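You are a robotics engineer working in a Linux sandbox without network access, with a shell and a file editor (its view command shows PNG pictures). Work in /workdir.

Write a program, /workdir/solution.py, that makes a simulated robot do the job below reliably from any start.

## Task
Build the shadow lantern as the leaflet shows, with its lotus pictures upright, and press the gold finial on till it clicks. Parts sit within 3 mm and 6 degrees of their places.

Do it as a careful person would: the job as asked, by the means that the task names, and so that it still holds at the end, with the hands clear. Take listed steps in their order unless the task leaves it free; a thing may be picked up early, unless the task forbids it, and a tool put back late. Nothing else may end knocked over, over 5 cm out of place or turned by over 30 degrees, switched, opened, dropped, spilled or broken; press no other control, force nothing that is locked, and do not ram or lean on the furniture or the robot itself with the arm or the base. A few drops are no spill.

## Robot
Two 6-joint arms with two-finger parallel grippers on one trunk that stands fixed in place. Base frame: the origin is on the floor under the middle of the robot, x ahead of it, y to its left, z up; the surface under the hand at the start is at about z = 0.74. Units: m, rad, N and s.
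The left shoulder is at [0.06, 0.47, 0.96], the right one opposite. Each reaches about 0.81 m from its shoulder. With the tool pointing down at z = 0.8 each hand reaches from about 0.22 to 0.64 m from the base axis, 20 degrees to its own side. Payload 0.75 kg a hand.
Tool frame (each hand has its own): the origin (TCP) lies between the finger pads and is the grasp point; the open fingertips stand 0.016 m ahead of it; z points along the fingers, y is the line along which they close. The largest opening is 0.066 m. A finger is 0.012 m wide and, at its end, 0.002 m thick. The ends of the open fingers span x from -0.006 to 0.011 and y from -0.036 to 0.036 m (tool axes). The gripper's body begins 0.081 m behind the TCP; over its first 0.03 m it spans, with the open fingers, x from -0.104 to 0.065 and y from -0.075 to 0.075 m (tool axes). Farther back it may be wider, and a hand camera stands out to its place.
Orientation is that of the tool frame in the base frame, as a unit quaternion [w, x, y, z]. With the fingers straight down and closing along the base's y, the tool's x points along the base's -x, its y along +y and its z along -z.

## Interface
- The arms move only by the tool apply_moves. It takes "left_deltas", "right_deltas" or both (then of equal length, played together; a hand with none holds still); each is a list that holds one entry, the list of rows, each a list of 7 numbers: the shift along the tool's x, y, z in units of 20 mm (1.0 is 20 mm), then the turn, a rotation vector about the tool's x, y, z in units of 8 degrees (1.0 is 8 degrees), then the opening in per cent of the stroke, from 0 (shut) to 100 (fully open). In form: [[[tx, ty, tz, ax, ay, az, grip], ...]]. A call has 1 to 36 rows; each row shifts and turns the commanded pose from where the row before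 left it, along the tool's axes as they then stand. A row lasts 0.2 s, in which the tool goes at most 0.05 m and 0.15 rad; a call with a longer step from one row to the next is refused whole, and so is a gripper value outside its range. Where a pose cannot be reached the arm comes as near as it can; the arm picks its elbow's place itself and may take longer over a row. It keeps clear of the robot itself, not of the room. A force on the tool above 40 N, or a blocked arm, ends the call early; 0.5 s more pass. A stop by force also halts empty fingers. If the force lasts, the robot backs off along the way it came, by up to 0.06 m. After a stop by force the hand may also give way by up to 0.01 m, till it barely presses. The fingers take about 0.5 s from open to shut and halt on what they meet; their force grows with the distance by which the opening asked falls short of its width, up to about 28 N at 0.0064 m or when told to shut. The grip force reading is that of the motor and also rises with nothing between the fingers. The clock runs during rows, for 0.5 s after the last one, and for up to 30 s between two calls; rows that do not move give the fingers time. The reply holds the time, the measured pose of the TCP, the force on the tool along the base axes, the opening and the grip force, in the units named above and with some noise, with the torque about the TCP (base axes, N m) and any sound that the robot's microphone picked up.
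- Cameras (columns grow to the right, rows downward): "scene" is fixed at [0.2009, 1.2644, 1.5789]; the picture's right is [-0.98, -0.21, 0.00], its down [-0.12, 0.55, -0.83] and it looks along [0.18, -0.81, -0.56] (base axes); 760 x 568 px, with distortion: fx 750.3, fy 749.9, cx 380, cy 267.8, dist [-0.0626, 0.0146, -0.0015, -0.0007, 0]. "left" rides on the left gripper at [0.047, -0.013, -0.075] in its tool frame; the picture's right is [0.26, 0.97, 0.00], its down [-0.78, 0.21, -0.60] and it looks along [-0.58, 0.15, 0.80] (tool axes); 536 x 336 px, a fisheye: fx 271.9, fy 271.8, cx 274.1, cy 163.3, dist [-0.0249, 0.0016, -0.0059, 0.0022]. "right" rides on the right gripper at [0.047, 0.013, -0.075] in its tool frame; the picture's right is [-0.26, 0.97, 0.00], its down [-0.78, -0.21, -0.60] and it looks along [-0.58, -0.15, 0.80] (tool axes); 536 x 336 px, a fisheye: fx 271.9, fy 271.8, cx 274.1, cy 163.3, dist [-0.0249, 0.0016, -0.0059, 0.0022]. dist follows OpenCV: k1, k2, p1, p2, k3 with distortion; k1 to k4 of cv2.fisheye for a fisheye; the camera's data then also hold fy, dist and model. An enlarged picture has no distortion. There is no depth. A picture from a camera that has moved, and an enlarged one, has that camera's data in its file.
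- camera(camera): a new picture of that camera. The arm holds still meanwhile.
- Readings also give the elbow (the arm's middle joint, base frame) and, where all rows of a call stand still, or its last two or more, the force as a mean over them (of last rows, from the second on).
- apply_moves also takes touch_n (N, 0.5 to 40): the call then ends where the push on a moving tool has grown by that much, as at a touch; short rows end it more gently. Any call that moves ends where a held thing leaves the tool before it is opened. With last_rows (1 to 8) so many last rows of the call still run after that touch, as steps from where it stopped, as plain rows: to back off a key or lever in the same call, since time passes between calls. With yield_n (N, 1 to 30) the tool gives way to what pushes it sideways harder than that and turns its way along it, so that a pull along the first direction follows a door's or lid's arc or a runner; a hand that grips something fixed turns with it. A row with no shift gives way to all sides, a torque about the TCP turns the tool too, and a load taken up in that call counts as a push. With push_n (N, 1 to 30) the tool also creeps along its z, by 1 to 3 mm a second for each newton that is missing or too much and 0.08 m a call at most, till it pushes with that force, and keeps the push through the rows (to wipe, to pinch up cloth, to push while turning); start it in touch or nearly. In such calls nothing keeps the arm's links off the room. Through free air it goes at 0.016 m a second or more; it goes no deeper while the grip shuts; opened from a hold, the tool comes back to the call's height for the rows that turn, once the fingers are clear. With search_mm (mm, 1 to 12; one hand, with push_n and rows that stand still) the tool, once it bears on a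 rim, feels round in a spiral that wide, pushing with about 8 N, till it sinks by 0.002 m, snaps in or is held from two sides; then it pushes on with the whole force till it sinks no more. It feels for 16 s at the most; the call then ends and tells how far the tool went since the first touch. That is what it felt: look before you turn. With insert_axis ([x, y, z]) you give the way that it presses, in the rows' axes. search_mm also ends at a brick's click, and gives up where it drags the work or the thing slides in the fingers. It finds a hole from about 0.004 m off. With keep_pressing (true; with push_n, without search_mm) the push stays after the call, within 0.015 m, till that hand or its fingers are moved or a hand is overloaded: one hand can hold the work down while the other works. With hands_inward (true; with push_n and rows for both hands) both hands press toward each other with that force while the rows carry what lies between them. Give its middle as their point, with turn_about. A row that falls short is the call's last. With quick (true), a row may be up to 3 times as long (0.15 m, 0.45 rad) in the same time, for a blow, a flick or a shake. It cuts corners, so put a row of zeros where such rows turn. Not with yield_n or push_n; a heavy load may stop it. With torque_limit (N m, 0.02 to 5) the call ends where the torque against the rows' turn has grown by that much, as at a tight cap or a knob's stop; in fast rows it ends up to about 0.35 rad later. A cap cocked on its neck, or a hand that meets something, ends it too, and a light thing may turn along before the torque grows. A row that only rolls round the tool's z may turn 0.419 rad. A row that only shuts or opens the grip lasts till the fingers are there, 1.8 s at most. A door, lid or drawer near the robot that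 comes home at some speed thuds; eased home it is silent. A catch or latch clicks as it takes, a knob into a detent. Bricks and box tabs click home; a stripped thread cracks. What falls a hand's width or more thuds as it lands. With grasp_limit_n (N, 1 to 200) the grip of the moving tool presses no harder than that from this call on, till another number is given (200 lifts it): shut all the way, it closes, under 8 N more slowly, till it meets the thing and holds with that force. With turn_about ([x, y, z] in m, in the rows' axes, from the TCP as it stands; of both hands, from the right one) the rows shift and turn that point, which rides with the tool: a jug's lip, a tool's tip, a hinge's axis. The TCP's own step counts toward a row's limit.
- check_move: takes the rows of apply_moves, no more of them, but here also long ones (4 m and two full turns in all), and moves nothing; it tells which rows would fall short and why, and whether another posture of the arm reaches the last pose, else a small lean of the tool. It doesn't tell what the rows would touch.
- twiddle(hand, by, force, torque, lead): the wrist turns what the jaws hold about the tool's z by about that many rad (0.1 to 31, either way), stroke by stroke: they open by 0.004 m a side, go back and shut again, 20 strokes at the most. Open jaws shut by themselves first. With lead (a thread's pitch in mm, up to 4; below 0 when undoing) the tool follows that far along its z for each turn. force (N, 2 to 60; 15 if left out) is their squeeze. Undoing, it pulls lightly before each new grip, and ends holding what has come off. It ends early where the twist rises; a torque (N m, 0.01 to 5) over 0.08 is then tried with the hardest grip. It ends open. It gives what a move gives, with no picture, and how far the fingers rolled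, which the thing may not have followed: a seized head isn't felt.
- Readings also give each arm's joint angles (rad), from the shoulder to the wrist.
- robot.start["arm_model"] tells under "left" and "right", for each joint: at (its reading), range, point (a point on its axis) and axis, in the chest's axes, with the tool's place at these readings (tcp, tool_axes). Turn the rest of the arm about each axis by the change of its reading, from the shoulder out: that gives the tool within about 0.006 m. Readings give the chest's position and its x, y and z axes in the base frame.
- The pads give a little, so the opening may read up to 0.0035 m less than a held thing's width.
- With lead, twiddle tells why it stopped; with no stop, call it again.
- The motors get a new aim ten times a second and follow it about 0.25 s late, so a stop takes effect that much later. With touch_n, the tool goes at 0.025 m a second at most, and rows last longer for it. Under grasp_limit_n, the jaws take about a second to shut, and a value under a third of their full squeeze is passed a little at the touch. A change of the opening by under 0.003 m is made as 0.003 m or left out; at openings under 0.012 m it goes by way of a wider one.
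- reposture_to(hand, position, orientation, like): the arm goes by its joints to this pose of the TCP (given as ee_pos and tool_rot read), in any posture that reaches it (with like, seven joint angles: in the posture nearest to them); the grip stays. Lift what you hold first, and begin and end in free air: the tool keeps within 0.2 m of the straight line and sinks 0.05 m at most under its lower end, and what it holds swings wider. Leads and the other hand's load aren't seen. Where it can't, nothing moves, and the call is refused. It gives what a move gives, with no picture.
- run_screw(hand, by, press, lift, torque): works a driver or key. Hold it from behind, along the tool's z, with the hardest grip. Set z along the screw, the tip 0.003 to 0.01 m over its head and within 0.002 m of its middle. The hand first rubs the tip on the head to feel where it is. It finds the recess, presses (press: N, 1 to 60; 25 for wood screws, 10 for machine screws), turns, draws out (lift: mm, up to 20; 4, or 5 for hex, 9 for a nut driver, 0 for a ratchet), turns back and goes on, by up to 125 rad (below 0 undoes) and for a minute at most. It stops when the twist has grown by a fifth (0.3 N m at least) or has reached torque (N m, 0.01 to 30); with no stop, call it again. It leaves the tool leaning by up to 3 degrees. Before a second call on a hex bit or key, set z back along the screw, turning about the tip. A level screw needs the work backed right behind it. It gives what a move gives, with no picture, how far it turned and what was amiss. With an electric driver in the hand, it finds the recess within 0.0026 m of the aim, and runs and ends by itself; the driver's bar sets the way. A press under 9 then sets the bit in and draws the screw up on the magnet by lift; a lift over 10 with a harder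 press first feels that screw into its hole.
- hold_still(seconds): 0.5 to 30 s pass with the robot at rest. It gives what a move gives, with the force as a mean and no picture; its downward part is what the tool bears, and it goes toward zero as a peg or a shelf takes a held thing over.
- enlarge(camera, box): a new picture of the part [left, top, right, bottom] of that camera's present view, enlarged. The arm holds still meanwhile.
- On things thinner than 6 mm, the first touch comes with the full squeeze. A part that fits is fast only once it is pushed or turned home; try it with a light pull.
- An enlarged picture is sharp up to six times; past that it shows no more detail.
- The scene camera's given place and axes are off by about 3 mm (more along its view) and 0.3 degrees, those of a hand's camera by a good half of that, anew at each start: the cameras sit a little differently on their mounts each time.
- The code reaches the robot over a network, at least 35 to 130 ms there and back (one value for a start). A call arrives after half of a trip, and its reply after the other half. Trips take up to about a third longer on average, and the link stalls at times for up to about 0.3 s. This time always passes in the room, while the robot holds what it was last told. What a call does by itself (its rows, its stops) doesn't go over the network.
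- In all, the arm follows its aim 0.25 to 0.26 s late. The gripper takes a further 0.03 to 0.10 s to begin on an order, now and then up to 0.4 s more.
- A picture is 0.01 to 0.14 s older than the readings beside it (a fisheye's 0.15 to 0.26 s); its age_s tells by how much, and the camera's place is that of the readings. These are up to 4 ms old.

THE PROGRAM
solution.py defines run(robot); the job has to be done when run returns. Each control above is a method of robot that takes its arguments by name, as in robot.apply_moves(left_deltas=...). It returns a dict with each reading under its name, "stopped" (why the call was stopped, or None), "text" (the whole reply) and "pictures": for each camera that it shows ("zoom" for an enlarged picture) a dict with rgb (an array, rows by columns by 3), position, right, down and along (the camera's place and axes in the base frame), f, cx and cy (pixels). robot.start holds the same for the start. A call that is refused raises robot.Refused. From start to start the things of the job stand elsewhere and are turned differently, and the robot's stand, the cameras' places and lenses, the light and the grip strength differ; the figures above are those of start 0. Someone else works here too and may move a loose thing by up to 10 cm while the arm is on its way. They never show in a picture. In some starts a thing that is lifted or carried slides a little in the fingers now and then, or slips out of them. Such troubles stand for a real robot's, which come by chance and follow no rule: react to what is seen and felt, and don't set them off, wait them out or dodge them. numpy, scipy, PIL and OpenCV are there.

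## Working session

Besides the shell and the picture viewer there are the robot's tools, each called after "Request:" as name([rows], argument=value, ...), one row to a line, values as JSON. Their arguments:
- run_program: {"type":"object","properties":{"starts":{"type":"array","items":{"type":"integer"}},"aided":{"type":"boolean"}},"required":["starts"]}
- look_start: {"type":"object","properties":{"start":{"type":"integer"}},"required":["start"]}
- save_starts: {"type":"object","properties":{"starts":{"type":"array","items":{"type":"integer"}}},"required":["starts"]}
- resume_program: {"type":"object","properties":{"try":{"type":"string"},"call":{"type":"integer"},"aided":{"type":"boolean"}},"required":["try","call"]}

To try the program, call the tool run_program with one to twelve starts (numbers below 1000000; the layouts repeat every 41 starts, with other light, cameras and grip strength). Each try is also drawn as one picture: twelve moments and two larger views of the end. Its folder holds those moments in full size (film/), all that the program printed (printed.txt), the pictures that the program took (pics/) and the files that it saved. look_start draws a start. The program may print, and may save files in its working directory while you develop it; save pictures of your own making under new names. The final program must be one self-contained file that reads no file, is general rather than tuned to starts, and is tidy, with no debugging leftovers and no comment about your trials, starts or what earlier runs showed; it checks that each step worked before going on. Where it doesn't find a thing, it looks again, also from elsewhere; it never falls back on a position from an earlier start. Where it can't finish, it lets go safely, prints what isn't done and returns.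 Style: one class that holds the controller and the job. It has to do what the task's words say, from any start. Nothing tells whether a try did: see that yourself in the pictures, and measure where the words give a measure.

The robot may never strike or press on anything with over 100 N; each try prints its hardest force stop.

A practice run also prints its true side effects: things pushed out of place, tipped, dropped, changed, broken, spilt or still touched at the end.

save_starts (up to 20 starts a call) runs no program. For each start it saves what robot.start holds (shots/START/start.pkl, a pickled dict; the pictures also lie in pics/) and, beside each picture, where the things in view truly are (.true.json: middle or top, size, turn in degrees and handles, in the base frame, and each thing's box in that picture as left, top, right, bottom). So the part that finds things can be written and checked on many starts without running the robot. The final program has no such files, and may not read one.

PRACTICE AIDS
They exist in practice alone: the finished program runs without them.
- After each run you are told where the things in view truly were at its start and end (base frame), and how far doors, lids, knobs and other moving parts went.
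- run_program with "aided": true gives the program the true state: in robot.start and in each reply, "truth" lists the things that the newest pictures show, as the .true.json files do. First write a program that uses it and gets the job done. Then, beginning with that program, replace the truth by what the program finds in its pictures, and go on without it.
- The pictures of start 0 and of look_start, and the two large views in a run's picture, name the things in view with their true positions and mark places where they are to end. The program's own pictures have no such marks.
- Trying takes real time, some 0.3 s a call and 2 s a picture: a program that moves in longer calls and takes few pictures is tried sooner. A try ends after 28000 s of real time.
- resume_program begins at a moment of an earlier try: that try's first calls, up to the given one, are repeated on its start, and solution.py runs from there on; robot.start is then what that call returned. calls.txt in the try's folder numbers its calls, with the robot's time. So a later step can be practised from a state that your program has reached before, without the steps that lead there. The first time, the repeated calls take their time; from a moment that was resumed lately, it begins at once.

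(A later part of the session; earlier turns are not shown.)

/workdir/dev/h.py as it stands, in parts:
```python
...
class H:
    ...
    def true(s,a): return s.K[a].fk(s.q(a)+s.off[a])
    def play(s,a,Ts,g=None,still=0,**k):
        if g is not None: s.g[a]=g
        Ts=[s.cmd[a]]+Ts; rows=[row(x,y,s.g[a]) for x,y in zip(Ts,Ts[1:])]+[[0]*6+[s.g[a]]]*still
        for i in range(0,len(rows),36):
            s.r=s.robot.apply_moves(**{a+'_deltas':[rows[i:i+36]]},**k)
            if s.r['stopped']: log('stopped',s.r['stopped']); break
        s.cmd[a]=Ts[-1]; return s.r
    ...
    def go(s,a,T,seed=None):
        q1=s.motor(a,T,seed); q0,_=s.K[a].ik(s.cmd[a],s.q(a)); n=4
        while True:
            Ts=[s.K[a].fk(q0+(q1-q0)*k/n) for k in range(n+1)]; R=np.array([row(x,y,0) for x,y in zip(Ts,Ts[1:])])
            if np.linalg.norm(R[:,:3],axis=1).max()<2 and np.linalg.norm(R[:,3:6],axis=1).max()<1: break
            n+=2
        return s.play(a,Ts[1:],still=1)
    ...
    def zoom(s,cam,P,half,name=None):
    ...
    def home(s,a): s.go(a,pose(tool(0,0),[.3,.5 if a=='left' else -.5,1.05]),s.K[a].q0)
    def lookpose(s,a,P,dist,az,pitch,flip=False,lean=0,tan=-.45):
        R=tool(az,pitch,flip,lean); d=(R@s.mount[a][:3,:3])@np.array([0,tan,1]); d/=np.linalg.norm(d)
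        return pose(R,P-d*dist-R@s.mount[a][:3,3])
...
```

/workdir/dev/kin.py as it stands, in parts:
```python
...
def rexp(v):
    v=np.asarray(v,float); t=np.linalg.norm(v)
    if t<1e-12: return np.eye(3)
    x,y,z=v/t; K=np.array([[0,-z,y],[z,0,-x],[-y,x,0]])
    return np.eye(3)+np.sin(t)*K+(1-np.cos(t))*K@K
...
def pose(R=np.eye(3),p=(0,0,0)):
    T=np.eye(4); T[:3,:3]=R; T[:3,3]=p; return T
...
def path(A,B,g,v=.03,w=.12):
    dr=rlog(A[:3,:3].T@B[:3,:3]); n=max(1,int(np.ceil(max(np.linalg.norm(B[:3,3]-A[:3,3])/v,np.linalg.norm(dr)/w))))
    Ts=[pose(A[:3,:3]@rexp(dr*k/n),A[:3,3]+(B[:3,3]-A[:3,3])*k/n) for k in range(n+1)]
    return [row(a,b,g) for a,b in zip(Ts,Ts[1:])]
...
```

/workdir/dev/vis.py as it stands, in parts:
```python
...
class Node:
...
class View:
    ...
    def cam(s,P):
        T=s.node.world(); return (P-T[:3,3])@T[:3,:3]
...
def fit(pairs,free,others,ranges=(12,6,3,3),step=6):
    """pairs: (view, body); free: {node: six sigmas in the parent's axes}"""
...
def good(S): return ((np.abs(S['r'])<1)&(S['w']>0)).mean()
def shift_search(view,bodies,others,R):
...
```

```bash
cd /workdir; cat dev/kin.py dev/h.py
```

```text
import numpy as np
from scipy.spatial.transform import Rotation as Ro
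def q2R(q): return Ro.from_quat([q[1],q[2],q[3],q[0]]).as_matrix()
def R2q(R):
    x,y,z,w=Ro.from_matrix(R).as_quat(); return [w,x,y,z]
def rexp(v):
    v=np.asarray(v,float); t=np.linalg.norm(v)
    if t<1e-12: return np.eye(3)
    x,y,z=v/t; K=np.array([[0,-z,y],[z,0,-x],[-y,x,0]])
    return np.eye(3)+np.sin(t)*K+(1-np.cos(t))*K@K
def rlog(R): return Ro.from_matrix(R).as_rotvec()
def pose(R=np.eye(3),p=(0,0,0)):
    T=np.eye(4); T[:3,:3]=R; T[:3,3]=p; return T
def inv(T): return pose(T[:3,:3].T,-T[:3,:3].T@T[:3,3])
def ortho(R):
    u,_,v=np.linalg.svd(R); return u@v
J6=[0,1,3,4,5,6]
class Kin:
    def __init__(s,start,side):
        m=start['arm_model'][side]; c=np.array([0,0,.96])
        s.q0=np.array(m['at'])[J6]; s.pt=np.array(m['point'])[J6]+c
        a=np.array(m['axis'])[J6]; s.ax=a/np.linalg.norm(a,axis=1)[:,None]
        s.lim=np.array(m['range'])[J6]
        s.T0=pose(ortho(np.array(m['tool_axes']).T),np.array(m['tcp'])+c)
    def fk(s,q,full=False):
        T=np.eye(4); P=[];A=[]
        for i in range(6):
            P.append(T[:3,:3]@s.pt[i]+T[:3,3]); A.append(T[:3,:3]@s.ax[i])
            R=rexp(s.ax[i]*(q[i]-s.q0[i])); T=T@pose(R,s.pt[i]-R@s.pt[i])
        T=T@s.T0
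        if not full: return T
        P=np.array(P);A=np.array(A)
        return T,np.vstack([np.cross(A,T[:3,3]-P).T,A.T]),P,A
    def ik(s,T,q):
        q=np.array(q,float)
        for it in range(60):
            F,J,_,_=s.fk(q,True)
            e=np.r_[T[:3,3]-F[:3,3],rlog(T[:3,:3]@F[:3,:3].T)]
            if np.abs(e).max()<1e-7: break
            d=np.linalg.solve(J.T@J+1e-6*np.eye(6),J.T@e)
            q+=d*min(1,.3/np.abs(d).max())
        return q,np.abs(e).max()
def row(A,B,g):
    D=inv(A)@B
    return list(D[:3,3]/.02)+list(np.degrees(rlog(D[:3,:3]))/8)+[g]
def reading(r,side): return pose(q2R(r[side+'_tool_rot']),r[side+'_ee_pos'])
def joints(r,side): return np.array(r[side+'_joint angles'])[J6]
DOWN=np.diag([-1.,1,-1])
def Rz(a): return rexp([0,0,a])
def path(A,B,g,v=.03,w=.12):
    dr=rlog(A[:3,:3].T@B[:3,:3]); n=max(1,int(np.ceil(max(np.linalg.norm(B[:3,3]-A[:3,3])/v,np.linalg.norm(dr)/w))))
    Ts=[pose(A[:3,:3]@rexp(dr*k/n),A[:3,3]+(B[:3,3]-A[:3,3])*k/n) for k in range(n+1)]
    return [row(a,b,g) for a,b in zip(Ts,Ts[1:])]
def tool(az,pitch,flip=False,lean=0):
    R=Rz(az)@rexp([0,-pitch,0])@rexp([lean,0,0])@DOWN
    return R@Rz(np.pi) if flip else R
def campose(p): return pose(ortho(np.column_stack([p['right'],p['down'],p['along']])),p['position'])
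def topix(p,x,y):
    r=np.hypot(x,y); d=p['dist']
    if p['model']=='fisheye':
        t=np.arctan(r); k=t*(1+d[0]*t**2+d[1]*t**4+d[2]*t**6+d[3]*t**8)/max(r,1e-9); u,v=x*k,y*k
    else:
        k=1+d[0]*r*r+d[1]*r**4; u=x*k+2*d[2]*x*y+d[3]*(r*r+2*x*x); v=y*k+d[2]*(r*r+2*y*y)+2*d[3]*x*y
    return p['f']*u+p['cx'],p['fy']*v+p['cy']
from vis import *
import pickle, time
from scipy.optimize import least_squares
np.set_printoptions(precision=2,suppress=True,linewidth=200)
LOG=open('log.txt','a',buffering=1)
def log(*a): print(*a,file=LOG)
def base_shape():
    s=Shape().solid(box(.156,.156,0,.007),DARK).solid(box(.148,.148,.007,.027),RED)
    for a in(-1,1):
        s.rim(ring(.01575,.027,32,a*.027,0),[0,0,1],RED)
        for b in(-1,1): s.rim(ring(.0084*2**.5,.027,4,a*.055,b*.055,np.pi/4),[0,0,1],RED)
    return s
tw=lambda d: pose(rexp(d[3:]),d[:3])
err=lambda A,B: np.r_[A[:3,3]-B[:3,3],rlog(A[:3,:3]@B[:3,:3].T)]
def at(R,*p): return pose(R,p[0] if len(p)==1 else p)
def up(T,dz): return pose(T[:3,:3],T[:3,3]+[0,0,dz])
def back(T,d): return T@pose(p=[0,0,-d])
class H:
    def __init__(s,robot,state=None):
        s.robot=robot; s.pics=[]
        if state:
            s.__dict__.update(pickle.load(open(state,'rb'))); return
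        st=s.st=robot.start; s.sides=('left','right'); s.r=st; s.truth=st.get('truth')
        s.K={a:Kin(st,a) for a in s.sides}; s.cmd={a:reading(st,a) for a in s.sides}; s.g={a:100 for a in s.sides}
        s.m0={a:inv(s.cmd[a])@campose(st['pictures'][a]) for a in s.sides}
        for a,sg in zip(s.sides,(-1,1)):
            s.m0[a][:3,3]=[.047,sg*.013,-.075]
        s.mount=dict(s.m0); s.off={a:np.zeros(6) for a in s.sides}; s.scene=campose(st['pictures']['scene'])
        b=s.thing('lantern base'); s.base=Node(pose(Rz(np.radians(b['yaw'])),np.r_[b['centre'][:2],.74]),None,base_shape())
    def save(s,name='state.pkl'): pickle.dump({k:v for k,v in s.__dict__.items() if k not in('robot','pics')},open(name,'wb'))
    def things(s,name): return [t for t in s.truth if t['name']==name]
    def thing(s,name): return s.things(name)[0]
    def q(s,a): return s.K[a].ik(reading(s.r,a),joints(s.r,a))[0]
    def true(s,a): return s.K[a].fk(s.q(a)+s.off[a])
    def play(s,a,Ts,g=None,still=0,**k):
        if g is not None: s.g[a]=g
        Ts=[s.cmd[a]]+Ts; rows=[row(x,y,s.g[a]) for x,y in zip(Ts,Ts[1:])]+[[0]*6+[s.g[a]]]*still
        for i in range(0,len(rows),36):
            s.r=s.robot.apply_moves(**{a+'_deltas':[rows[i:i+36]]},**k)
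            if s.r['stopped']: log('stopped',s.r['stopped']); break
        s.cmd[a]=Ts[-1]; return s.r
    def motor(s,a,T,seed=None):
        q,e=s.K[a].ik(T,s.q(a)+s.off[a] if seed is None else seed)
        if e>1e-4: log('unreachable',a,T[:3,3],e)
        return q-s.off[a]
    def go(s,a,T,seed=None):
        q1=s.motor(a,T,seed); q0,_=s.K[a].ik(s.cmd[a],s.q(a)); n=4
        while True:
            Ts=[s.K[a].fk(q0+(q1-q0)*k/n) for k in range(n+1)]; R=np.array([row(x,y,0) for x,y in zip(Ts,Ts[1:])])
            if np.linalg.norm(R[:,:3],axis=1).max()<2 and np.linalg.norm(R[:,3:6],axis=1).max()<1: break
            n+=2
        return s.play(a,Ts[1:],still=1)
    def shift(s,a,d,v=.01,**k):
        d=np.r_[d,np.zeros(6-len(d))]; n=max(1,int(np.ceil(max(np.linalg.norm(d[:3])/v,np.linalg.norm(d[3:])/.1))))
        return s.play(a,[twist(s.cmd[a],d*i/n) for i in range(1,n+1)],**k)
    def servo(s,a,T,tol=.001,n=6,gain=1):
        for i in range(n):
            e=err(T,s.true(a))
            if np.abs(e[:3]).max()<tol and np.abs(e[3:]).max()<.012: break
            s.shift(a,e*gain)
        log('servo',i,err(T,s.true(a))*1e3)
    def grip(s,a,g,**k):
        r=s.play(a,[],g,still=5,**k); log('grip',a,g,r[a+'_width'],r[a+'_grip_force']); return r
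    def zoom(s,cam,P,half,name=None):
        T=s.scene if cam=='scene' else s.true(cam)@s.mount[cam]
        c=xf(inv(T),np.asarray(P,float)); x,y=c[:2]/c[2]; h=half/c[2]; p=s.st['pictures'][cam]; Hh,W=p['rgb'].shape[:2]
        if cam=='scene': h*=4/3
        else:
            yc=np.clip(y,-.66,.66); h+=abs(y-yc); y=yc
        l=topix(p,x-h,y)[0]; r=topix(p,x+h,y)[0]; v=np.clip(topix(p,x,y)[1],5,Hh-5)
        z=s.robot.enlarge(camera=cam,box=[int(max(l,0)),int(v-5),int(min(r,W)),int(v+5)]); tr=z.get('truth'); z=z['pictures']['zoom']
        if cam!='scene':
            q,_=s.K[cam].ik(campose(z)@inv(s.m0[cam]),s.q(cam)); hand=s.K[cam].fk(q+s.off[cam]); T=hand@s.mount[cam]; z['q']=q
        z['T']=T; z['cam']=cam; z['name']=name; z['truth']=tr; z['hands']={a:s.true(a) for a in s.sides}; z['width']={a:s.r[a+'_width'] for a in s.sides}
        s.pics.append(z)
        if name: cv2.imwrite(name+'.png',z['rgb'][...,::-1])
        return z
    def home(s,a): s.go(a,pose(tool(0,0),[.3,.5 if a=='left' else -.5,1.05]),s.K[a].q0)
    def lookpose(s,a,P,dist,az,pitch,flip=False,lean=0,tan=-.45):
        R=tool(az,pitch,flip,lean); d=(R@s.mount[a][:3,:3])@np.array([0,tan,1]); d/=np.linalg.norm(d)
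        return pose(R,P-d*dist-R@s.mount[a][:3,3])
    def calibrate(s):
        B=s.base.T[:3,3]+[0,0,.03]; rng=np.random.default_rng(0); D=[]
        for a in s.sides: s.home(a)
        for a,sg in(('left',1),('right',-1)):
            k=0
            while k<7:
                T=s.lookpose(a,B,rng.uniform(.24,.34),-sg*rng.uniform(-.3,1.7),rng.uniform(-.35,1.),k>=5,rng.uniform(-.3,.3))
                q1,e=s.K[a].ik(T,s.K[a].q0); lim=s.K[a].lim
                if e>1e-5 or T[2,3]<.95 or T[0,3]>B[0] or T[0,3]<.22 or np.any(q1<lim[:,0]+.1) or np.any(q1>lim[:,1]-.1) or q1[4]<.4 or abs(q1[3])>1. or q1[2]<.6: continue
                s.go(a,T,q1); k+=1; z=s.zoom(a,B,.15); cam=Node(z['T']); v=View(z,cam)
                sh,sc=shift_search(v,[s.base],[s.base],64); cam.T=cam.T@pose(rexp(np.array([sh[1],-sh[0],0])/v.f*.75))
                M,C=fit([(v,s.base)],{cam:[.01]*3+[.05]*3},[s.base],(20,12,6,3,3)); log(a,good(M[0][2]))
                if good(M[0][2])>.6: D.append((a,z['q'],inv(s.base.T)@cam.T))
            s.home(a)
        B0=s.base.T
        def res(x):
            Bw=twist(B0,np.r_[x[24:26],0,0,0,x[26]]); out=[x[24:26]/.0005,x[26:]/.005]
            for a,q,C in D:
                y=x[:12] if a=='left' else x[12:24]
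                out.append(err(s.K[a].fk(q+y[:6])@twist(s.m0[a],y[6:]),Bw@C)/np.repeat([.0003,.001],3))
            for y in(x[:12],x[12:24]): out+=[y[:6]/.05,y[6:9]/.002,y[9:]/.003]
            return np.concatenate(out)
        o=least_squares(res,np.zeros(27),loss='soft_l1'); x=o.x; s.base.T=twist(B0,np.r_[x[24:26],0,0,0,x[26]])
        for a,y in(('left',x[:12]),('right',x[12:24])):
            s.off[a]=y[:6]; s.mount[a]=twist(s.m0[a],y[6:]); log(a,y*1e3)
        log('rms',o.fun[3:3+6*len(D)].reshape(-1,6).std(0),x[24:]*1e3)
        z=s.zoom('scene',B,.12); cam=Node(s.scene); v=View(z,cam); sh,sc=shift_search(v,[s.base],[s.base],48); cam.T=cam.T@pose(rexp(np.array([sh[1],-sh[0],0])/v.f))
        M,C=fit([(v,s.base)],{cam:[.003]*3+[.005]*3},[s.base],(12,6,3,3)); log('scene',good(M[0][2]),err(cam.T,s.scene)*1e3); s.scene=cam.T
def views(h,a,P,dist,n,half,name,rng,zmin=.93,xmax=.55,extra=()):
    sg=1 if a=='left' else -1; k=0; P=np.array(P,float); dirs=[]
    for tr in range(3000):
        az0=np.arctan2(P[1]-sg*.47,P[0]-.06)
        T=h.lookpose(a,P,dist*rng.uniform(.9,1.2),az0+rng.uniform(-1.5,1.5),rng.uniform(-.3,1.1),rng.random()<.3,rng.uniform(-.3,.3),tan=-.35)
        d=P-(T@h.mount[a])[:3,3]; d/=np.linalg.norm(d)
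        if T[2,3]<zmin or T[0,3]>xmax or T[0,3]<.2 or any(d@e>.9+tr/30000 for e in dirs): continue
        q1,e=h.K[a].ik(T,h.K[a].q0); lim=h.K[a].lim
        if e>1e-5 or np.any(q1<lim[:,0]+.1) or np.any(q1>lim[:,1]-.1) or q1[4]<.35 or abs(q1[3])>1.2 or q1[2]<.5 or q1[2]>2.6: continue
        h.go(a,T,q1); dirs.append(d); h.zoom(a,P,half,f'{name}{k}')
        for j,(Q,hf) in enumerate(extra): h.zoom(a,Q,hf,f'{name}{k}_{j}')
        k+=1
        if k==n: break
```

```bash
cd /workdir; cat dev/vis.py; cat tmp/e.py; cat tmp/b.py
```

```text
import numpy as np, cv2
from scipy.spatial import ConvexHull
from kin import *
RED,WOOD,WHITE,GOLD,DARK,BLUE,ANY=range(7)
def box(sx,sy,z0,z1,x=0,y=0):
    return np.array([[x+a*sx/2,y+b*sy/2,z] for a in(-1,1) for b in(-1,1) for z in(z0,z1)])
def ring(r,z,n=32,x=0,y=0,a0=0):
    a=np.arange(n)*2*np.pi/n+a0
    return np.c_[x+r*np.cos(a),y+r*np.sin(a),np.full(n,z)]
def lathe(prof,n=32,x=0,y=0): return np.vstack([ring(r,z,n,x,y) for r,z in prof])
class Shape:
    def __init__(s): s.rows=[]; s.solids=[]; s.tags=[]
    def solid(s,pts,mat,tag='',crease=True,edges=True):
        h=ConvexHull(pts); eq=h.equations
        s.solids.append((np.unique(eq.round(6),axis=0),pts.mean(0),np.linalg.norm(pts-pts.mean(0),axis=1).max()))
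        for i,(tri,nb) in enumerate(zip(h.simplices,h.neighbors)):
            for k in range(3):
                j=nb[k]; c=eq[i,:3]@eq[j,:3]
                if edges and j>i and c<1-1e-6:
                    s.rows.append(np.r_[pts[tri[k-1]],pts[tri[k-2]],eq[i,:3],eq[j,:3],eq[i,:3]+eq[j,:3],mat,1 if crease and c<.8 else 0]); s.tags.append(tag)
        return s
    def rim(s,pts,n,mat,tag=''):
        for a,b in zip(pts,np.roll(pts,1,0)):
            s.rows.append(np.r_[a,b,n,n,pts.mean(0)-(a+b)/2,mat,2]); s.tags.append(tag)
        return s
class Node:
    def __init__(s,T,parent=None,shape=None): s.T=T; s.parent=parent; s.shape=shape
    def world(s): return s.T if s.parent is None else s.parent.world()@s.T
    def under(s,n): return s is n or (s.parent is not None and s.parent.under(n))
class View:
    def __init__(s,pic,node):
        s.node=node; s.rgb=pic['rgb']; s.f=pic['f']; s.c=np.array([pic['cx'],pic['cy']])
        s.img=cv2.GaussianBlur(s.rgb.astype(np.float32)/255,(0,0),.7); s.size=np.array(s.rgb.shape[1::-1])
    def cam(s,P):
        T=s.node.world(); return (P-T[:3,3])@T[:3,:3]
    def project(s,P):
        c=s.cam(P); return s.f*c[...,:2]/np.maximum(c[...,2:],1e-3)+s.c
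    def at(s,uv,img=None):
        uv=uv.astype(np.float32)
        return cv2.remap(s.img if img is None else img,uv[...,0],uv[...,1],cv2.INTER_LINEAR,borderMode=cv2.BORDER_REPLICATE)
def xf(T,P): return P@T[:3,:3].T+T[:3,3]
def hidden(eye,P,bodies):
    out=np.zeros(len(P),bool)
    for b in bodies:
        Ti=inv(b.world()); e=xf(Ti,eye); D=xf(Ti,P)-e; L2=(D*D).sum(1)
        for eq,c,r in b.shape.solids:
            t=np.clip(D@(c-e)/L2,0,1); k=np.nonzero(~out&(((e+D*t[:,None]-c)**2).sum(1)<r*r))[0]
            if not len(k): continue
            den=D[k]@eq[:,:3].T; num=-(eq[:,:3]@e+eq[:,3]+1e-4)
            t=num/np.where(np.abs(den)<1e-12,1e-12,den)
            out[k]=np.maximum(np.where(den<0,t,0).max(1),0)<np.minimum(np.where(den>=0,t,1).min(1),1)
    return out
def samples(view,body,others,step=6):
    E=np.array(body.shape.rows); T=body.world(); eye=view.node.world()[:3,3]; e=xf(inv(T),eye)
    d=e-E[:,:3]; d/=np.linalg.norm(d,axis=1)[:,None]
    c1=(E[:,6:9]*d).sum(1); c2=(E[:,9:12]*d).sum(1)
    sil=(c1>0)!=(c2>0); idx=np.nonzero(sil|((E[:,16]>0)&(c1>.1)&(c2>.1)))[0]; E=E[idx]; sil=sil[idx]
    L=np.minimum(np.linalg.norm(view.project(xf(T,E[:,:3]))-view.project(xf(T,E[:,3:6])),axis=1),1500)
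    cum=np.r_[0,np.cumsum(L)]; s=np.arange(step/2,cum[-1],step); i=np.searchsorted(cum,s)-1
    t=((s-cum[i])/L[i])[:,None]; E=E[i]
    P=E[:,:3]*(1-t)+E[:,3:6]*t; W=xf(T,P); uv=view.project(W)
    D=E[:,3:6]-E[:,:3]; m=np.cross(P-e,D); m*=np.sign((m*E[:,12:15]).sum(1))[:,None]
    n=(m@T[:3,:3].T@view.node.world()[:3,:3])[:,:2]; n/=np.linalg.norm(n,axis=1)[:,None]+1e-12
    ok=(view.cam(W)[:,2]>.02)&np.all((uv>4)&(uv<view.size-5),1)
    ok[ok]=~hidden(eye,W[ok],others)
    return dict(P=P[ok],uv=uv[ok],n=n[ok],mat=E[ok,15].astype(int),kind=np.where(sil[i],0,E[:,16])[ok].astype(int),edge=idx[i][ok])
def smooth(x,a,b): return np.clip((x-a)/(b-a),0,1)
def classes(c):
    hsv=cv2.cvtColor(c,cv2.COLOR_RGB2HSV); h=(hsv[...,0]+90)%360-90; s=hsv[...,1]; v=hsv[...,2]; lit=smooth(v,.06,.14)
    red=smooth(h,-45,-30)*smooth(h,24,14)*smooth(s,.18,.3)*lit
    warm=smooth(h,16,26)*smooth(h,80,65)*lit
    return np.stack([red,warm*smooth(s,.12,.22),smooth(s,.3,.18)*smooth(v,.25,.4),warm*smooth(s,.35,.55),smooth(v,.4,.25)*smooth(s*v,.12,.07),smooth(h,175,190)*smooth(h,240,225)*smooth(s,.15,.28)*lit,np.ones_like(v)],-1)
def match(view,S,R):
    s=np.arange(-R-3,R+4.); n=S['n']; t=n[:,::-1]*[1,-1]
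    g=S['uv'][:,None]+n[:,None]*s[None,:,None]
    prof=sum(view.at(g+t[:,None]*k) for k in(-1.5,0,1.5))/3
    grad=np.linalg.norm(prof[:,4:-2]-prof[:,2:-4],axis=2)
    rel=grad/(.15+prof[:,3:-3].max(2))
    cl=np.take_along_axis(classes(prof),S['mat'][:,None,None],2)[...,0]
    inner=cl[:,1:-5]
    score=np.minimum(rel/.15,1)*(.1+.9*inner)*np.exp(-.5*(s[3:-3]/(.7*R))**2)
    darker=prof[:,5:-1].sum(2)<prof[:,1:-5].sum(2)
    score[(S['kind']==2)[:,None]&~darker]=0
    peak=np.zeros_like(score,bool); peak[:,1:-1]=(grad[:,1:-1]>=grad[:,:-2])&(grad[:,1:-1]>grad[:,2:])
    score*=peak; k=np.clip(score.argmax(1),1,score.shape[1]-2); i=np.arange(len(k))
    a,b,c=grad[i,k-1],grad[i,k],grad[i,k+1]
    off=s[3:-3][k]+np.clip(.5*(a-c)/np.minimum(a-2*b+c,-1e-6),-.5,.5)
    w=np.minimum(rel[i,k]/.15,1)*(.1+.9*inner[i,k])*(score[i,k]>0)
    return off,np.where(w>.2,w,0)
def twist(T,d): return pose(rexp(d[3:])@T[:3,:3],T[:3,3]+d[:3])
def fit(pairs,free,others,ranges=(12,6,3,3),step=6):
    """pairs: (view, body); free: {node: six sigmas in the parent's axes}"""
    nodes=list(free); T0=[n.T.copy() for n in nodes]; info=np.concatenate([1/np.asarray(free[n],float)**2 for n in nodes])
    for R in ranges:
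        M=[]
        for v,b in pairs:
            S=samples(v,b,others,step)
            if len(S['P'])<2: continue
            off,w=match(v,S,R); M.append((v,b,S,S['uv']+S['n']*off[:,None],w))
        for it in range(5):
            H=np.diag(info); g=-info*np.concatenate([np.r_[n.T[:3,3]-T[:3,3],rlog(n.T[:3,:3]@T[:3,:3].T)] for n,T in zip(nodes,T0)])
            for v,b,S,tgt,w in M:
                W=xf(b.world(),S['P']); c=v.cam(W); n=S['n']; r=((tgt-v.project(W))*n).sum(1); S['r']=r; S['w']=w
                G=(v.f/c[:,2:]*np.c_[n,-(n*c[:,:2]).sum(1)/c[:,2]])@v.node.world()[:3,:3].T
                J=np.zeros((len(r),len(info)))
                for k,nd in enumerate(nodes):
                    sg=int(b.under(nd))-int(v.node.under(nd))
                    if sg:
                        A=np.eye(3) if nd.parent is None else nd.parent.world()[:3,:3]
                        J[:,6*k:6*k+6]=sg*np.c_[G@A,np.cross(W-nd.world()[:3,3],G)@A]
                sc=max(.6,R/3*.7**it); ww=w/(1+(r/sc)**2)**2/sc**2*.3
                H=H+J.T@(J*ww[:,None]); g=g+J.T@(ww*r)
            d=np.linalg.solve(H,g)
            for k,nd in enumerate(nodes): nd.T=twist(nd.T,d[6*k:6*k+6])
    return M,np.linalg.inv(H)
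def good(S): return ((np.abs(S['r'])<1)&(S['w']>0)).mean()
def shift_search(view,bodies,others,R):
    Ss=[samples(view,b,others,8) for b in bodies]; S={k:np.concatenate([s[k] for s in Ss]) for k in Ss[0]}
    k=(S['kind']!=1)&(S['mat']!=ANY)
    if k.sum()<5: return np.zeros(2),0
    sub=max(1,R//16); cl=classes(cv2.GaussianBlur(view.img,(0,0),.6*sub))
    sh=np.stack(np.meshgrid(*[np.arange(-R,R+1,sub)]*2),-1).reshape(-1,2); tot=np.zeros(len(sh))
    for m in np.unique(S['mat'][k]):
        j=k&(S['mat']==m); im=np.ascontiguousarray(cl[...,m]); uv=S['uv'][j][:,None]+sh[None]; n=S['n'][j][:,None]*(1.5+1.5*sub)
        tot+=(view.at(uv-n,im)-view.at(uv+n,im)).sum(0)
    return sh[tot.argmax()],tot.max()/k.sum()
def draw(view,M,scale=1):
    im=cv2.resize(view.rgb[...,::-1],None,fx=scale,fy=scale,interpolation=cv2.INTER_CUBIC)
    for v,b,S,tgt,w in M:
        if v is not view: continue
        for p,r,ww in zip(v.project(xf(b.world(),S['P'])),S['r'],w):
            cv2.circle(im,tuple(np.round(((p+.5)*scale-.5)*8).astype(int)),8,(0,255,0) if ww>0 and abs(r)<1 else (255,0,255),-1,cv2.LINE_AA,3)
    return im
import sys; sys.path.insert(0,'dev')
from dims import *
import pickle
np.set_printoptions(precision=2,suppress=True,linewidth=250)
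PICS=pickle.load(open('runs/011_start25/pics.pkl','rb'))
def P(yaw,x,y,z): return pose(Rz(np.radians(yaw)),[x,y,z])
def dofit(name,mk,p,Ts,prefix,fixed=(),sig=[.003]*3+[.03]*3,show=2,others=(),pics=None,R0=20,tol=[.0006]*3+[.002]*3):
    p=np.array(p,float)*1e-3; sh=mk(p); B=[Node(T,None,sh) for T in Ts]
    V=[View(z,Node(z['T'].copy())) for z in (pics or PICS) if z['name'].startswith(prefix)]
    pairs=[(v,b) for v in V for b in B]; T0=[v.node.T for v in V]
    fit(pairs,{b:sig for b in B},B+list(others),(R0,12,8))
    for it in range(8):
        for v,T in zip(V,T0): v.node.T=T
        free={b:sig for b in B}|{v.node:tol for v in V}
        M,C=fit(pairs,free,B+list(others),(12,8,5) if it<4 else (12,6,3))
        p,sd=dimstep(mk,p,B,[M],[free],fixed); sh=mk(p)
        for b in B: b.shape=sh
    print(name,p*1e3,'\n sd',sd*1e3,'good %.2f'%np.mean([good(m[2]) for m in M]))
    for b in B: print('  ',b.T[:3,3]*1e3,np.degrees(Ro.from_matrix(b.T[:3,:3]).as_euler('ZYX')))
    return [cv2.resize(draw(v,M),(536,536)) for v in V],B
def post(p):
    w,a,zt,c,core,zc,r,zp,rt,top=p; s=Shape()
    for i in(-1,1):
        for j in(-1,1):
            x,y=i*(w-a)/2,j*(w-a)/2; s.solid(np.r_[box(a,a,0,zt-c,x,y),box(a-2*c,a-2*c,0,zt,x,y)],RED)
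    return s.solid(box(core,core,0,zc),ANY,crease=False).solid(lathe([(r,zc),(r,zp),(rt,top)],24),WOOD,crease=False)
def rack(p):
    return Shape().solid(box(p[0],p[1],0,p[2]),WOOD).solid(box(p[3],p[4],p[2],p[5],0,p[6]),WOOD)
def roof(p):
    w,t,hr,hp,b0,b1,z1,kr,kz,c,pr,pz,pt,top=p; s=Shape().solid(box(w,w,0,t),RED).solid(np.r_[box(b0,b0,t,t),box(b1,b1,z1,z1)],RED)
    s.solid(lathe([(kr,z1),(kr,kz-c),(kr-c,kz)]),RED).solid(lathe([(pr,kz),(pr,pz),(pt,top)],24),WOOD,crease=False)
    for i in(-1,1):
        for j in(-1,1): s.rim(ring(hr,t,24,i*hp,j*hp),[0,0,1],RED)
    return s
def panel(p):
    w,t,h,fs,ft,fb=p; s=Shape()
    for i in(-1,1): s.solid(box(fs,t,0,h,i*(w-fs)/2),WOOD)
    s.solid(box(w-2*fs,t,h-ft,h),WOOD).solid(box(w-2*fs,t,0,fb),WOOD).solid(box(w-2*fs,.0006,fb,h-ft),ANY,edges=False)
    return s
def tea(p):
    r,h,c,fr,fz,top=p; return Shape().solid(lathe([(r-c,0),(r,c),(r,h-c),(r-c,h)]),WHITE).solid(lathe([(fr*.6,h),(fr,fz),(.0008,top)],16),ANY,crease=False)
def drum(p): return Shape().solid(lathe([(p[0],0),(p[0],p[1])],24),ANY)
def fin(p):
    return Shape().solid(lathe([(p[0],0),(p[0],p[1])]),GOLD,crease=False).solid(lathe([(p[0],p[1]),(p[2],p[3]),(p[4],p[5]),(p[6],p[7]),(p[8],p[9])]),GOLD,crease=False)
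if __name__=='__main__':
  out=[]
  rk=Node(P(-94,.34,.437,.74),None,rack(np.array([.26,.3,.01,.23,.03,.026,.105])))
  ims,B=dofit('post',post,[16,5,143,1,7,142,3,149,1,155],[P(-94,x,y,.75) for x,y in((.439,.339),(.443,.399),(.447,.459),(.452,.519))],'posts',sig=[.002,.002,1e-5,.01,.01,.03],others=[rk]); out+=[ims[1],ims[3]]
  ims,_=dofit('board',rack,[260,300,10,230,30,26,105],[P(-94,.34,.437,.74)],('board','posts','roof'),sig=[.003,.003,1e-5,1e-4,1e-4,.02],others=B); out+=[ims[0]]
  ims,_=dofit('roof',roof,[148,7,4,55,94,22,30,10,45,1,3,50,2,53],[P(28,.282,.516,.75)],'roof',sig=[.003,.003,1e-5,.003,.003,.03]); out+=ims[2:4]
  ims,_=dofit('panel',panel,[101,4,118,8,8,8],[P(-97,x,y,.75) for x,y in((.385,-.082),(.369,-.213),(.454,-.09),(.439,-.221))],'pan',sig=[.003,.003,1e-5,.04,.04,.03]); out+=ims[1:2]
  ims,_=dofit('tea',tea,[15,34,1,4,38,47],[P(0,.333,-.023,.75)],'tea',sig=[.003,.003,1e-5,.001,.001,.001]); out+=ims[1:2]
  ims,_=dofit('fin',fin,[8,10,10.5,14,11,20,8,28,2.5,34],[P(164,.528,.503,.751)@pose(rexp([0,-np.pi/2,0]))@pose(p=[0,0,-.017])],'fin',R0=30); out+=ims[:1]
  cv2.imwrite('tmp/m.png',np.vstack([np.hstack(out[:4]),np.hstack(out[4:8])]))
import sys,glob; sys.path.insert(0,'dev')
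from vis import *
import pickle
np.set_printoptions(precision=2,suppress=True,linewidth=250)
def mkbase(p):
    s=Shape().solid(box(p[0],p[0],0,p[1]),DARK,'plinth').solid(box(p[2],p[2],p[1],p[3]),RED,'top')
    for a in(-1,1):
        s.rim(ring(p[6],p[3],32,a*p[7],0),[0,0,1],RED,'round')
        for b in(-1,1): s.rim(ring(p[4]/2*2**.5,p[3],4,a*p[5],b*p[5],np.pi/4),[0,0,1],RED,'sq')
    return s
P0=np.array([.156,.006,.148,.028,.0175,.055,.0165,.0235])
if __name__=='__main__':
    st,L=pickle.load(open('runs/008_start13/log.pkl','rb'))
    ims=[]
    for side,r,cmd,pic in [L[0]]+L[1:49:10]:
        base=Node(pose(Rz(np.radians(-99)),[.493,.073,.74]),None,mkbase(P0)); cam=Node(campose(pic)); v=View(pic,cam)
        sh,sc=shift_search(v,[base],[base],48)
        cam.T=cam.T@pose(rexp(np.array([sh[1],-sh[0],0])/v.f*(1 if side=='scene' else .75)))
        M,C=fit([(v,base)],{cam:[.01]*3+[.05]*3},[base],(20,12,6,3,3))
        print(side,sh,sc,good(M[0][2]))
        ims.append(cv2.resize(draw(v,M),(600,600 if side!='scene' else 448))); 
    ims[0]=np.vstack([ims[0],np.zeros((152,600,3),np.uint8)])
    cv2.imwrite('tmp/m.png',np.vstack([np.hstack(ims[:3]),np.hstack(ims[3:])]))
```

View /workdir/start0/pics/000_scene.png

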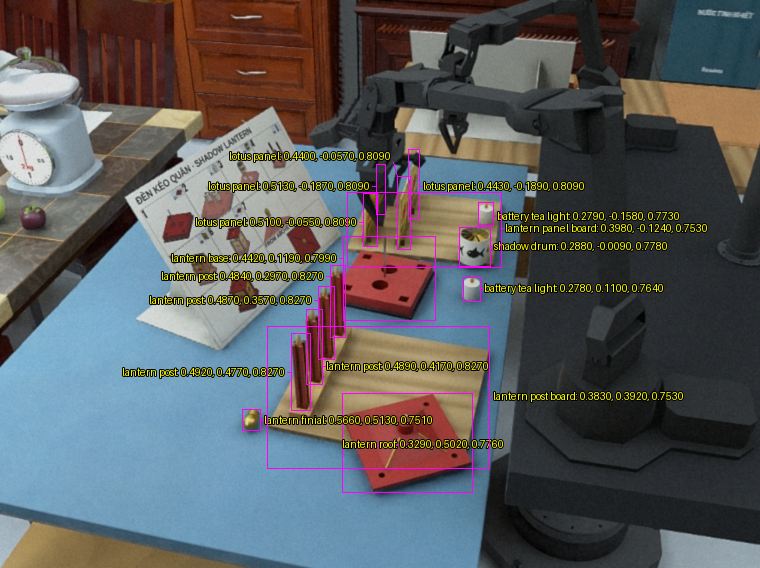

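```bash
cd /workdir; cat solution.py; cat tmp/d.py tmp/f.py; ls runs/011_start25; python3 -c "
import json
d=json.load(open('shots/25/pics/000_scene.true.json'))
print(type(d))
for t in (d if isinstance(d,list) else d.get('things',d)): print(t)
"; ls shots/25 shots/25/pics
```

```text
import sys; sys.path.insert(0,'/workdir/dev')
from h import *
def run(robot):
    s=H(robot); B=s.base.T[:3,3]+[0,0,.03]; rng=np.random.default_rng(0); D=[]
    for a in s.sides: s.home(a)
    for a,sg in(('left',1),('right',-1)):
        k=0
        while k<20:
            T=s.lookpose(a,B,rng.uniform(.2,.4),-sg*rng.uniform(-.5,1.8),rng.uniform(-.35,1.2),k>=14,rng.uniform(-.4,.4),rng.uniform(-.8,-.4))
            q1,e=s.K[a].ik(T,s.K[a].q0); lim=s.K[a].lim
            if e>1e-5 or T[2,3]<.95 or T[0,3]>B[0] or T[0,3]<.22 or np.any(q1<lim[:,0]+.1) or np.any(q1>lim[:,1]-.1) or q1[4]<.3 or abs(q1[3])>1.3 or q1[2]<.5: continue
            s.go(a,T,q1); k+=1; z=s.zoom(a,B,.15); cam=Node(z['T']); v=View(z,cam)
            sh,sc=shift_search(v,[s.base],[s.base],64); cam.T=cam.T@pose(rexp(np.array([sh[1],-sh[0],0])/v.f*.75))
            M,C=fit([(v,s.base)],{cam:[.01]*3+[.05]*3},[s.base],(20,12,6,3,3))
            D.append((a,z['q'],s.K[a].ik(s.cmd[a],z['q'])[0],cam.T,C,good(M[0][2]),z))
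        s.home(a)
    pickle.dump((s.K,s.m0,s.base.T,D),open('cal.pkl','wb'))
import sys,glob; sys.path.insert(0,'dev')
from vis import *
import pickle
from scipy.optimize import least_squares
np.set_printoptions(precision=1,suppress=True,linewidth=250)
err=lambda A,B: np.r_[A[:3,3]-B[:3,3],rlog(A[:3,:3]@B[:3,:3].T)]
def grav(K,q):
    T,J,P,A=K.fk(q,True)
    pts=[(1,(P[1]+P[2])/2,.8),(2,(P[2]+P[4])/2,.8),(4,(P[4]+P[5])/2,.4),(5,P[5]*.6+T[:3,3]*.4,.6)]
    return np.array([sum(np.cross(c-P[j],[0,0,-9.8*m])@A[j] for k,c,m in pts if k>=j) for j in range(6)])
for f in sorted(glob.glob('runs/*/cal.pkl')):
  Ks,m0,B0,D=pickle.load(open(f,'rb')); print(f,np.array([d[5] for d in D])*10)
  for side in('left','right'):
    K=Ks[side]; R=[d for d in D if d[0]==side and d[5]>.7]; G=[grav(K,d[1]) for d in R]
    Wh=[np.linalg.cholesky(np.linalg.inv(d[4]*2+np.diag([.00015]*3+[.0004]*3)**2)).T for d in R]
    for name in('off','off+grav','off+grav+dir','off+grav+sign','off+grav+gain'):
        def res(x,raw=False):
            out=[]
            for d,g,W in zip(R,G,Wh):
                q,qc=d[1:3]; dq=x[:6].copy()
                if 'grav' in name: dq+=x[18:24]*g
                if 'sign' in name: dq+=x[24:30]*np.tanh(g/.05)
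                if 'gain' in name: dq+=x[24:30]*(q-K.q0)
                if 'dir' in name: dq+=x[24:30]*np.tanh((qc-q+[0,.008,0,0,0,0])/.003)
                e=err(K.fk(q+dq)@twist(m0[side],x[6:12]),twist(B0,x[12:18])@inv(B0)@d[3]); out.append(e if raw else W@e)
            if raw: return np.array(out)
            return np.r_[np.ravel(out),x[:6]/.05,x[6:9]/.002,x[9:12]/.003,x[12:14]/.0005,x[14]/.0002,x[15:17]/.0002,x[17]/.005,x[18:]/.02]
        o=least_squares(res,np.zeros(30),loss='soft_l1'); x=o.x; e=res(x,True)
        print(side[0],'%-14s'%name,'%4.0f'%o.cost,e.std(0)*1e3,'off',x[:6]*1e3,'m',x[6:9]*1e3,'g',x[19:23]*1e3,'s',x[24:]*1e3 if name.count('+')>1 else '')
import sys,glob; sys.path.insert(0,'dev'); sys.path.insert(0,'tmp')
from dims import *
from b import mkbase
import pickle
from scipy.optimize import least_squares
np.set_printoptions(precision=2,suppress=True,linewidth=250)
err=lambda A,B: np.r_[A[:3,3]-B[:3,3],rlog(A[:3,:3]@B[:3,:3].T)]
for f in sorted(glob.glob('runs/012*/cal.pkl')):
  Ks,m0,B0,D=pickle.load(open(f,'rb')); p=np.array([.156,.007,.148,.027,.0168,.055,.01575,.027]); base=Node(B0,None,mkbase(p))
  V=[View(d[6],Node(d[3].copy())) for d in D if d[5]>.7]
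  for it in range(5):
    Ms=[];F=[]
    for v in V:
        fr={v.node:[.01]*3+[.05]*3}; M,C=fit([(v,base)],fr,[base],(4,)); Ms.append(M);F.append(fr)
    p,sd=dimstep(mkbase,p,[base],Ms,F,[5]); base.shape=mkbase(p)
  print(f,p*1e3,np.mean([good(M[0][2]) for M in Ms]),np.mean([np.median(np.abs(M[0][2]['r'])) for M in Ms]))
  R=[d for d in D if d[5]>.7]
  print('moved',np.array([err(v.node.T,d[3]) for v,d in zip(V,R)]).std(0)*1e3)
  for side in('left','right'):
    K=Ks[side]; I=[i for i,d in enumerate(R) if d[0]==side]
    def res(x,raw=False):
        e=np.array([err(K.fk(R[i][1]+x[:6])@twist(m0[side],x[6:12]),twist(B0,x[12:18])@inv(B0)@V[i].node.T) for i in I])
        if raw: return e
        return np.r_[np.ravel(e/np.repeat([.0003,.001],3)),x[:6]/.05,x[6:9]/.002,x[9:12]/.003,x[12:14]/.0005,x[14]/.0002,x[15:17]/.0002,x[17]/.005]
    o=least_squares(res,np.zeros(18),loss='soft_l1'); e=res(o.x,True); print(side,e.std(0)*1e3,o.x[6:9]*1e3)
    if 'start4' in f and side=='left':
        for i,ee in zip(I,e):
            T=V[i].node.T; d=B0[:3,3]+[0,0,.027]-T[:3,3]
            print(ee*1e3,'at base',(ee[:3]+np.cross(ee[3:],d))*1e3,np.degrees(R[i][1]).round(),R[i][6]['age_s'])
board0.png
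board1.png
calls.txt
drum0.png
drum1.png
drum2.png
film
film.png
fin0.png
fin1.png
fin2.png
leaf0.png
leaf1.png
leaf2.png
log.txt
pan0.png
pan0_0.png
pan1.png
pan1_0.png
pan2.png
pan2_0.png
pan3.png
pan3_0.png
pics
pics.pkl
posts0.png
posts0_0.png
posts1.png
posts1_0.png
posts2.png
posts2_0.png
posts3.png
posts3_0.png
printed.txt
roof0.png
roof0_0.png
roof1.png
roof1_0.png
roof2.png
roof2_0.png
roof3.png
roof3_0.png
solution.py
state.pkl
tea0.png
tea1.png
tea2.png
<class 'dict'>
{'name': 'lantern base', 'centre': [0.372, 0.121, 0.799], 'size': [0.156, 0.156, 0.118], 'yaw': -99.0, 'tilt': 0, 'foot_top_z': [0.74, 0.858], 'box': [342, 219, 443, 299]}
{'name': 'lantern post', 'centre': [0.452, 0.519, 0.827], 'size': [0.016, 0.016, 0.155], 'yaw': -94.0, 'tilt': 0, 'foot_top_z': [0.75, 0.905], 'box': [221, 316, 250, 379]}
{'name': 'lantern post', 'centre': [0.447, 0.459, 0.827], 'size': [0.016, 0.016, 0.155], 'yaw': -94.0, 'tilt': 0, 'foot_top_z': [0.75, 0.905], 'box': [249, 292, 273, 356]}
{'name': 'lantern post', 'centre': [0.443, 0.399, 0.827], 'size': [0.016, 0.016, 0.155], 'yaw': -94.0, 'tilt': 0, 'foot_top_z': [0.75, 0.905], 'box': [274, 270, 296, 334]}
{'name': 'lantern post', 'centre': [0.439, 0.339, 0.827], 'size': [0.016, 0.016, 0.155], 'yaw': -94.0, 'tilt': 0, 'foot_top_z': [0.75, 0.905], 'box': [297, 252, 315, 314]}
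{'name': 'lantern roof', 'centre': [0.282, 0.516, 0.776], 'size': [0.148, 0.148, 0.053], 'yaw': 28.0, 'tilt': 0, 'foot_top_z': [0.75, 0.803], 'box': [276, 380, 378, 464]}
{'name': 'lotus panel', 'centre': [0.385, -0.082, 0.809], 'size': [0.101, 0.004, 0.118], 'yaw': -97.0, 'tilt': 2, 'foot_top_z': [0.75, 0.868], 'box': [414, 160, 442, 221]}
{'name': 'lotus panel', 'centre': [0.369, -0.213, 0.809], 'size': [0.101, 0.004, 0.118], 'yaw': -97.0, 'tilt': 2, 'foot_top_z': [0.75, 0.868], 'box': [442, 148, 465, 196]}
{'name': 'lotus panel', 'centre': [0.454, -0.09, 0.809], 'size': [0.101, 0.004, 0.118], 'yaw': -97.0, 'tilt': 2, 'foot_top_z': [0.75, 0.868], 'box': [390, 152, 416, 211]}
{'name': 'lotus panel', 'centre': [0.439, -0.221, 0.809], 'size': [0.101, 0.004, 0.118], 'yaw': -97.0, 'tilt': 2, 'foot_top_z': [0.75, 0.868], 'box': [419, 136, 442, 177]}
{'name': 'battery tea light', 'centre': [0.43, -0.007, 0.764], 'size': [0.03, 0.03, 0.047], 'yaw': -176.0, 'tilt': 0, 'foot_top_z': [0.74, 0.787], 'box': [389, 209, 403, 229]}
{'name': 'battery tea light', 'centre': [0.333, -0.023, 0.773], 'size': [0.03, 0.03, 0.047], 'yaw': -130.0, 'tilt': 0, 'foot_top_z': [0.75, 0.797], 'box': [430, 213, 444, 234]}
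{'name': 'shadow drum', 'centre': [0.642, -0.177, 0.768], 'size': [0.058, 0.058, 0.056], 'yaw': 35.0, 'tilt': 0, 'foot_top_z': [0.74, 0.796], 'box': [349, 148, 365, 175]}
{'name': 'lantern finial', 'centre': [0.528, 0.503, 0.751], 'size': [0.022, 0.022, 0.034], 'yaw': 74.0, 'tilt': 90, 'foot_top_z': [0.736, 0.766], 'box': [208, 349, 226, 366]}
{'name': 'lantern panel board', 'centre': [0.334, -0.143, 0.753], 'size': [0.26, 0.3, 0.026], 'yaw': -97.0, 'tilt': 0, 'foot_top_z': [0.74, 0.766], 'box': [375, 170, 481, 254]}
{'name': 'shadow lantern leaflet', 'centre': [0.648, 0.123, 0.873], 'size': [0.42, 0.193, 0.265], 'yaw': -95.0, 'tilt': 0, 'foot_top_z': [0.74, 1.005], 'box': [171, 84, 372, 295]}
shots/25:
pics
start.pkl

shots/25/pics:
000_left.json
000_left.png
000_left.true.json
000_right.json
000_right.png
000_right.true.json
000_scene.json
000_scene.png
000_scene.true.json
```

```bash
cd /workdir; cat > solution.py <<'E'
import sys; sys.path.insert(0,'/workdir/dev')
from h import *
def run(robot):
    s=H(robot); B=s.base.T[:3,3]+[0,0,.03]; rng=np.random.default_rng(0); D=[]
    for a in s.sides: s.home(a)
    def shot(a,tag):
        z=s.zoom(a,B,.15); cam=Node(z['T']); v=View(z,cam)
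        sh,sc=shift_search(v,[s.base],[s.base],64); cam.T=cam.T@pose(rexp(np.array([sh[1],-sh[0],0])/v.f*.75))
        M,C=fit([(v,s.base)],{cam:[.01]*3+[.05]*3},[s.base],(20,12,6,3,3))
        D.append((a,z['q'],s.K[a].ik(s.cmd[a],z['q'])[0],cam.T,C,good(M[0][2]),z,tag))
    for a,sg in(('left',1),):
        k=0
        while k<5:
            T=s.lookpose(a,B,rng.uniform(.2,.3),-sg*rng.uniform(-.5,1.8),rng.uniform(-.35,1.2),k>=14,rng.uniform(-.4,.4),rng.uniform(-.8,-.4))
            q1,e=s.K[a].ik(T,s.K[a].q0); lim=s.K[a].lim
            if e>1e-5 or T[2,3]<.95 or T[0,3]>B[0] or T[0,3]<.22 or np.any(q1<lim[:,0]+.1) or np.any(q1>lim[:,1]-.1) or q1[4]<.3 or abs(q1[3])>1.3 or q1[2]<.5: continue
            s.go(a,T,q1); k+=1; shot(a,'now'); s.play(a,[],still=8); shot(a,'late')
            for j in (0,1,2,3,4,5):
                for sgn in(1,-1):
                    dq=np.zeros(6); dq[j]=sgn*.06
                    s.play(a,[s.K[a].fk(q1+dq*f) for f in(.5,1,1,.66,.33,0)],still=3); shot(a,'j%d%+d'%(j,sgn))
        s.home(a)
    pickle.dump((s.K,s.m0,s.base.T,D),open('cal2.pkl','wb'))
E
```

```text
(no output)
```

Request:
run_program(starts=[4], aided=true)

```text
start 4: the program ran to its end; ended at 187 s after 143 calls; force stops 0; side effects: none; picture: runs/013_start4/film.png
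truly, at the start (base frame, m): lantern base middle [0.465, 0.015, 0.799], turned -97.0 degrees; lantern post middle [0.491, 0.364, 0.827], turned -92.0 degrees; lantern post middle [0.49, 0.304, 0.827], turned -92.0 degrees; lantern post middle [0.488, 0.244, 0.827], turned -92.0 degrees; lantern post middle [0.486, 0.184, 0.827], turned -92.0 degrees; lantern roof middle [0.321, 0.276, 0.776], turned -109.0 degrees; lotus panel middle [0.43, -0.245, 0.809], turned -85.0 degrees; lotus panel middle [0.442, -0.377, 0.809], turned -85.0 degrees; lotus panel middle [0.5, -0.239, 0.809], turned -85.0 degrees; lotus panel middle [0.512, -0.371, 0.809], turned -85.0 degrees; battery tea light middle [0.283, -0.476, 0.764], turned 34.0 degrees; battery tea light middle [0.353, -0.334, 0.773], turned -31.0 degrees; shadow drum middle [0.281, -0.052, 0.768], turned -177.0 degrees; lantern finial middle [0.444, 0.216, 0.761], turned -126.0 degrees; lantern panel board middle [0.393, -0.315, 0.753], turned -85.0 degrees; lantern post board middle [0.384, 0.277, 0.753], turned -92.0 degrees
truly, at the end (base frame, m): lantern base middle [0.465, 0.015, 0.799], turned -97.0 degrees; lantern post middle [0.491, 0.364, 0.827], turned -92.0 degrees; lantern post middle [0.49, 0.304, 0.827], turned -92.0 degrees; lantern post middle [0.488, 0.244, 0.827], turned -92.0 degrees; lantern post middle [0.486, 0.184, 0.827], turned -92.0 degrees; lantern roof middle [0.321, 0.276, 0.776], turned -109.0 degrees; lotus panel middle [0.43, -0.245, 0.809], turned -85.0 degrees; lotus panel middle [0.442, -0.377, 0.809], turned -85.0 degrees; lotus panel middle [0.5, -0.239, 0.809], turned -85.0 degrees; lotus panel middle [0.512, -0.371, 0.809], turned -85.0 degrees; battery tea light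 middle [0.283, -0.476, 0.764], turned 34.0 degrees; battery tea light middle [0.353, -0.334, 0.773], turned -31.0 degrees; shadow drum middle [0.281, -0.052, 0.768], turned -177.0 degrees; lantern finial middle [0.444, 0.216, 0.761], turned -126.0 degrees; lantern panel board middle [0.393, -0.315, 0.753], turned -85.0 degrees; lantern post board middle [0.384, 0.277, 0.753], turned -92.0 degrees
```

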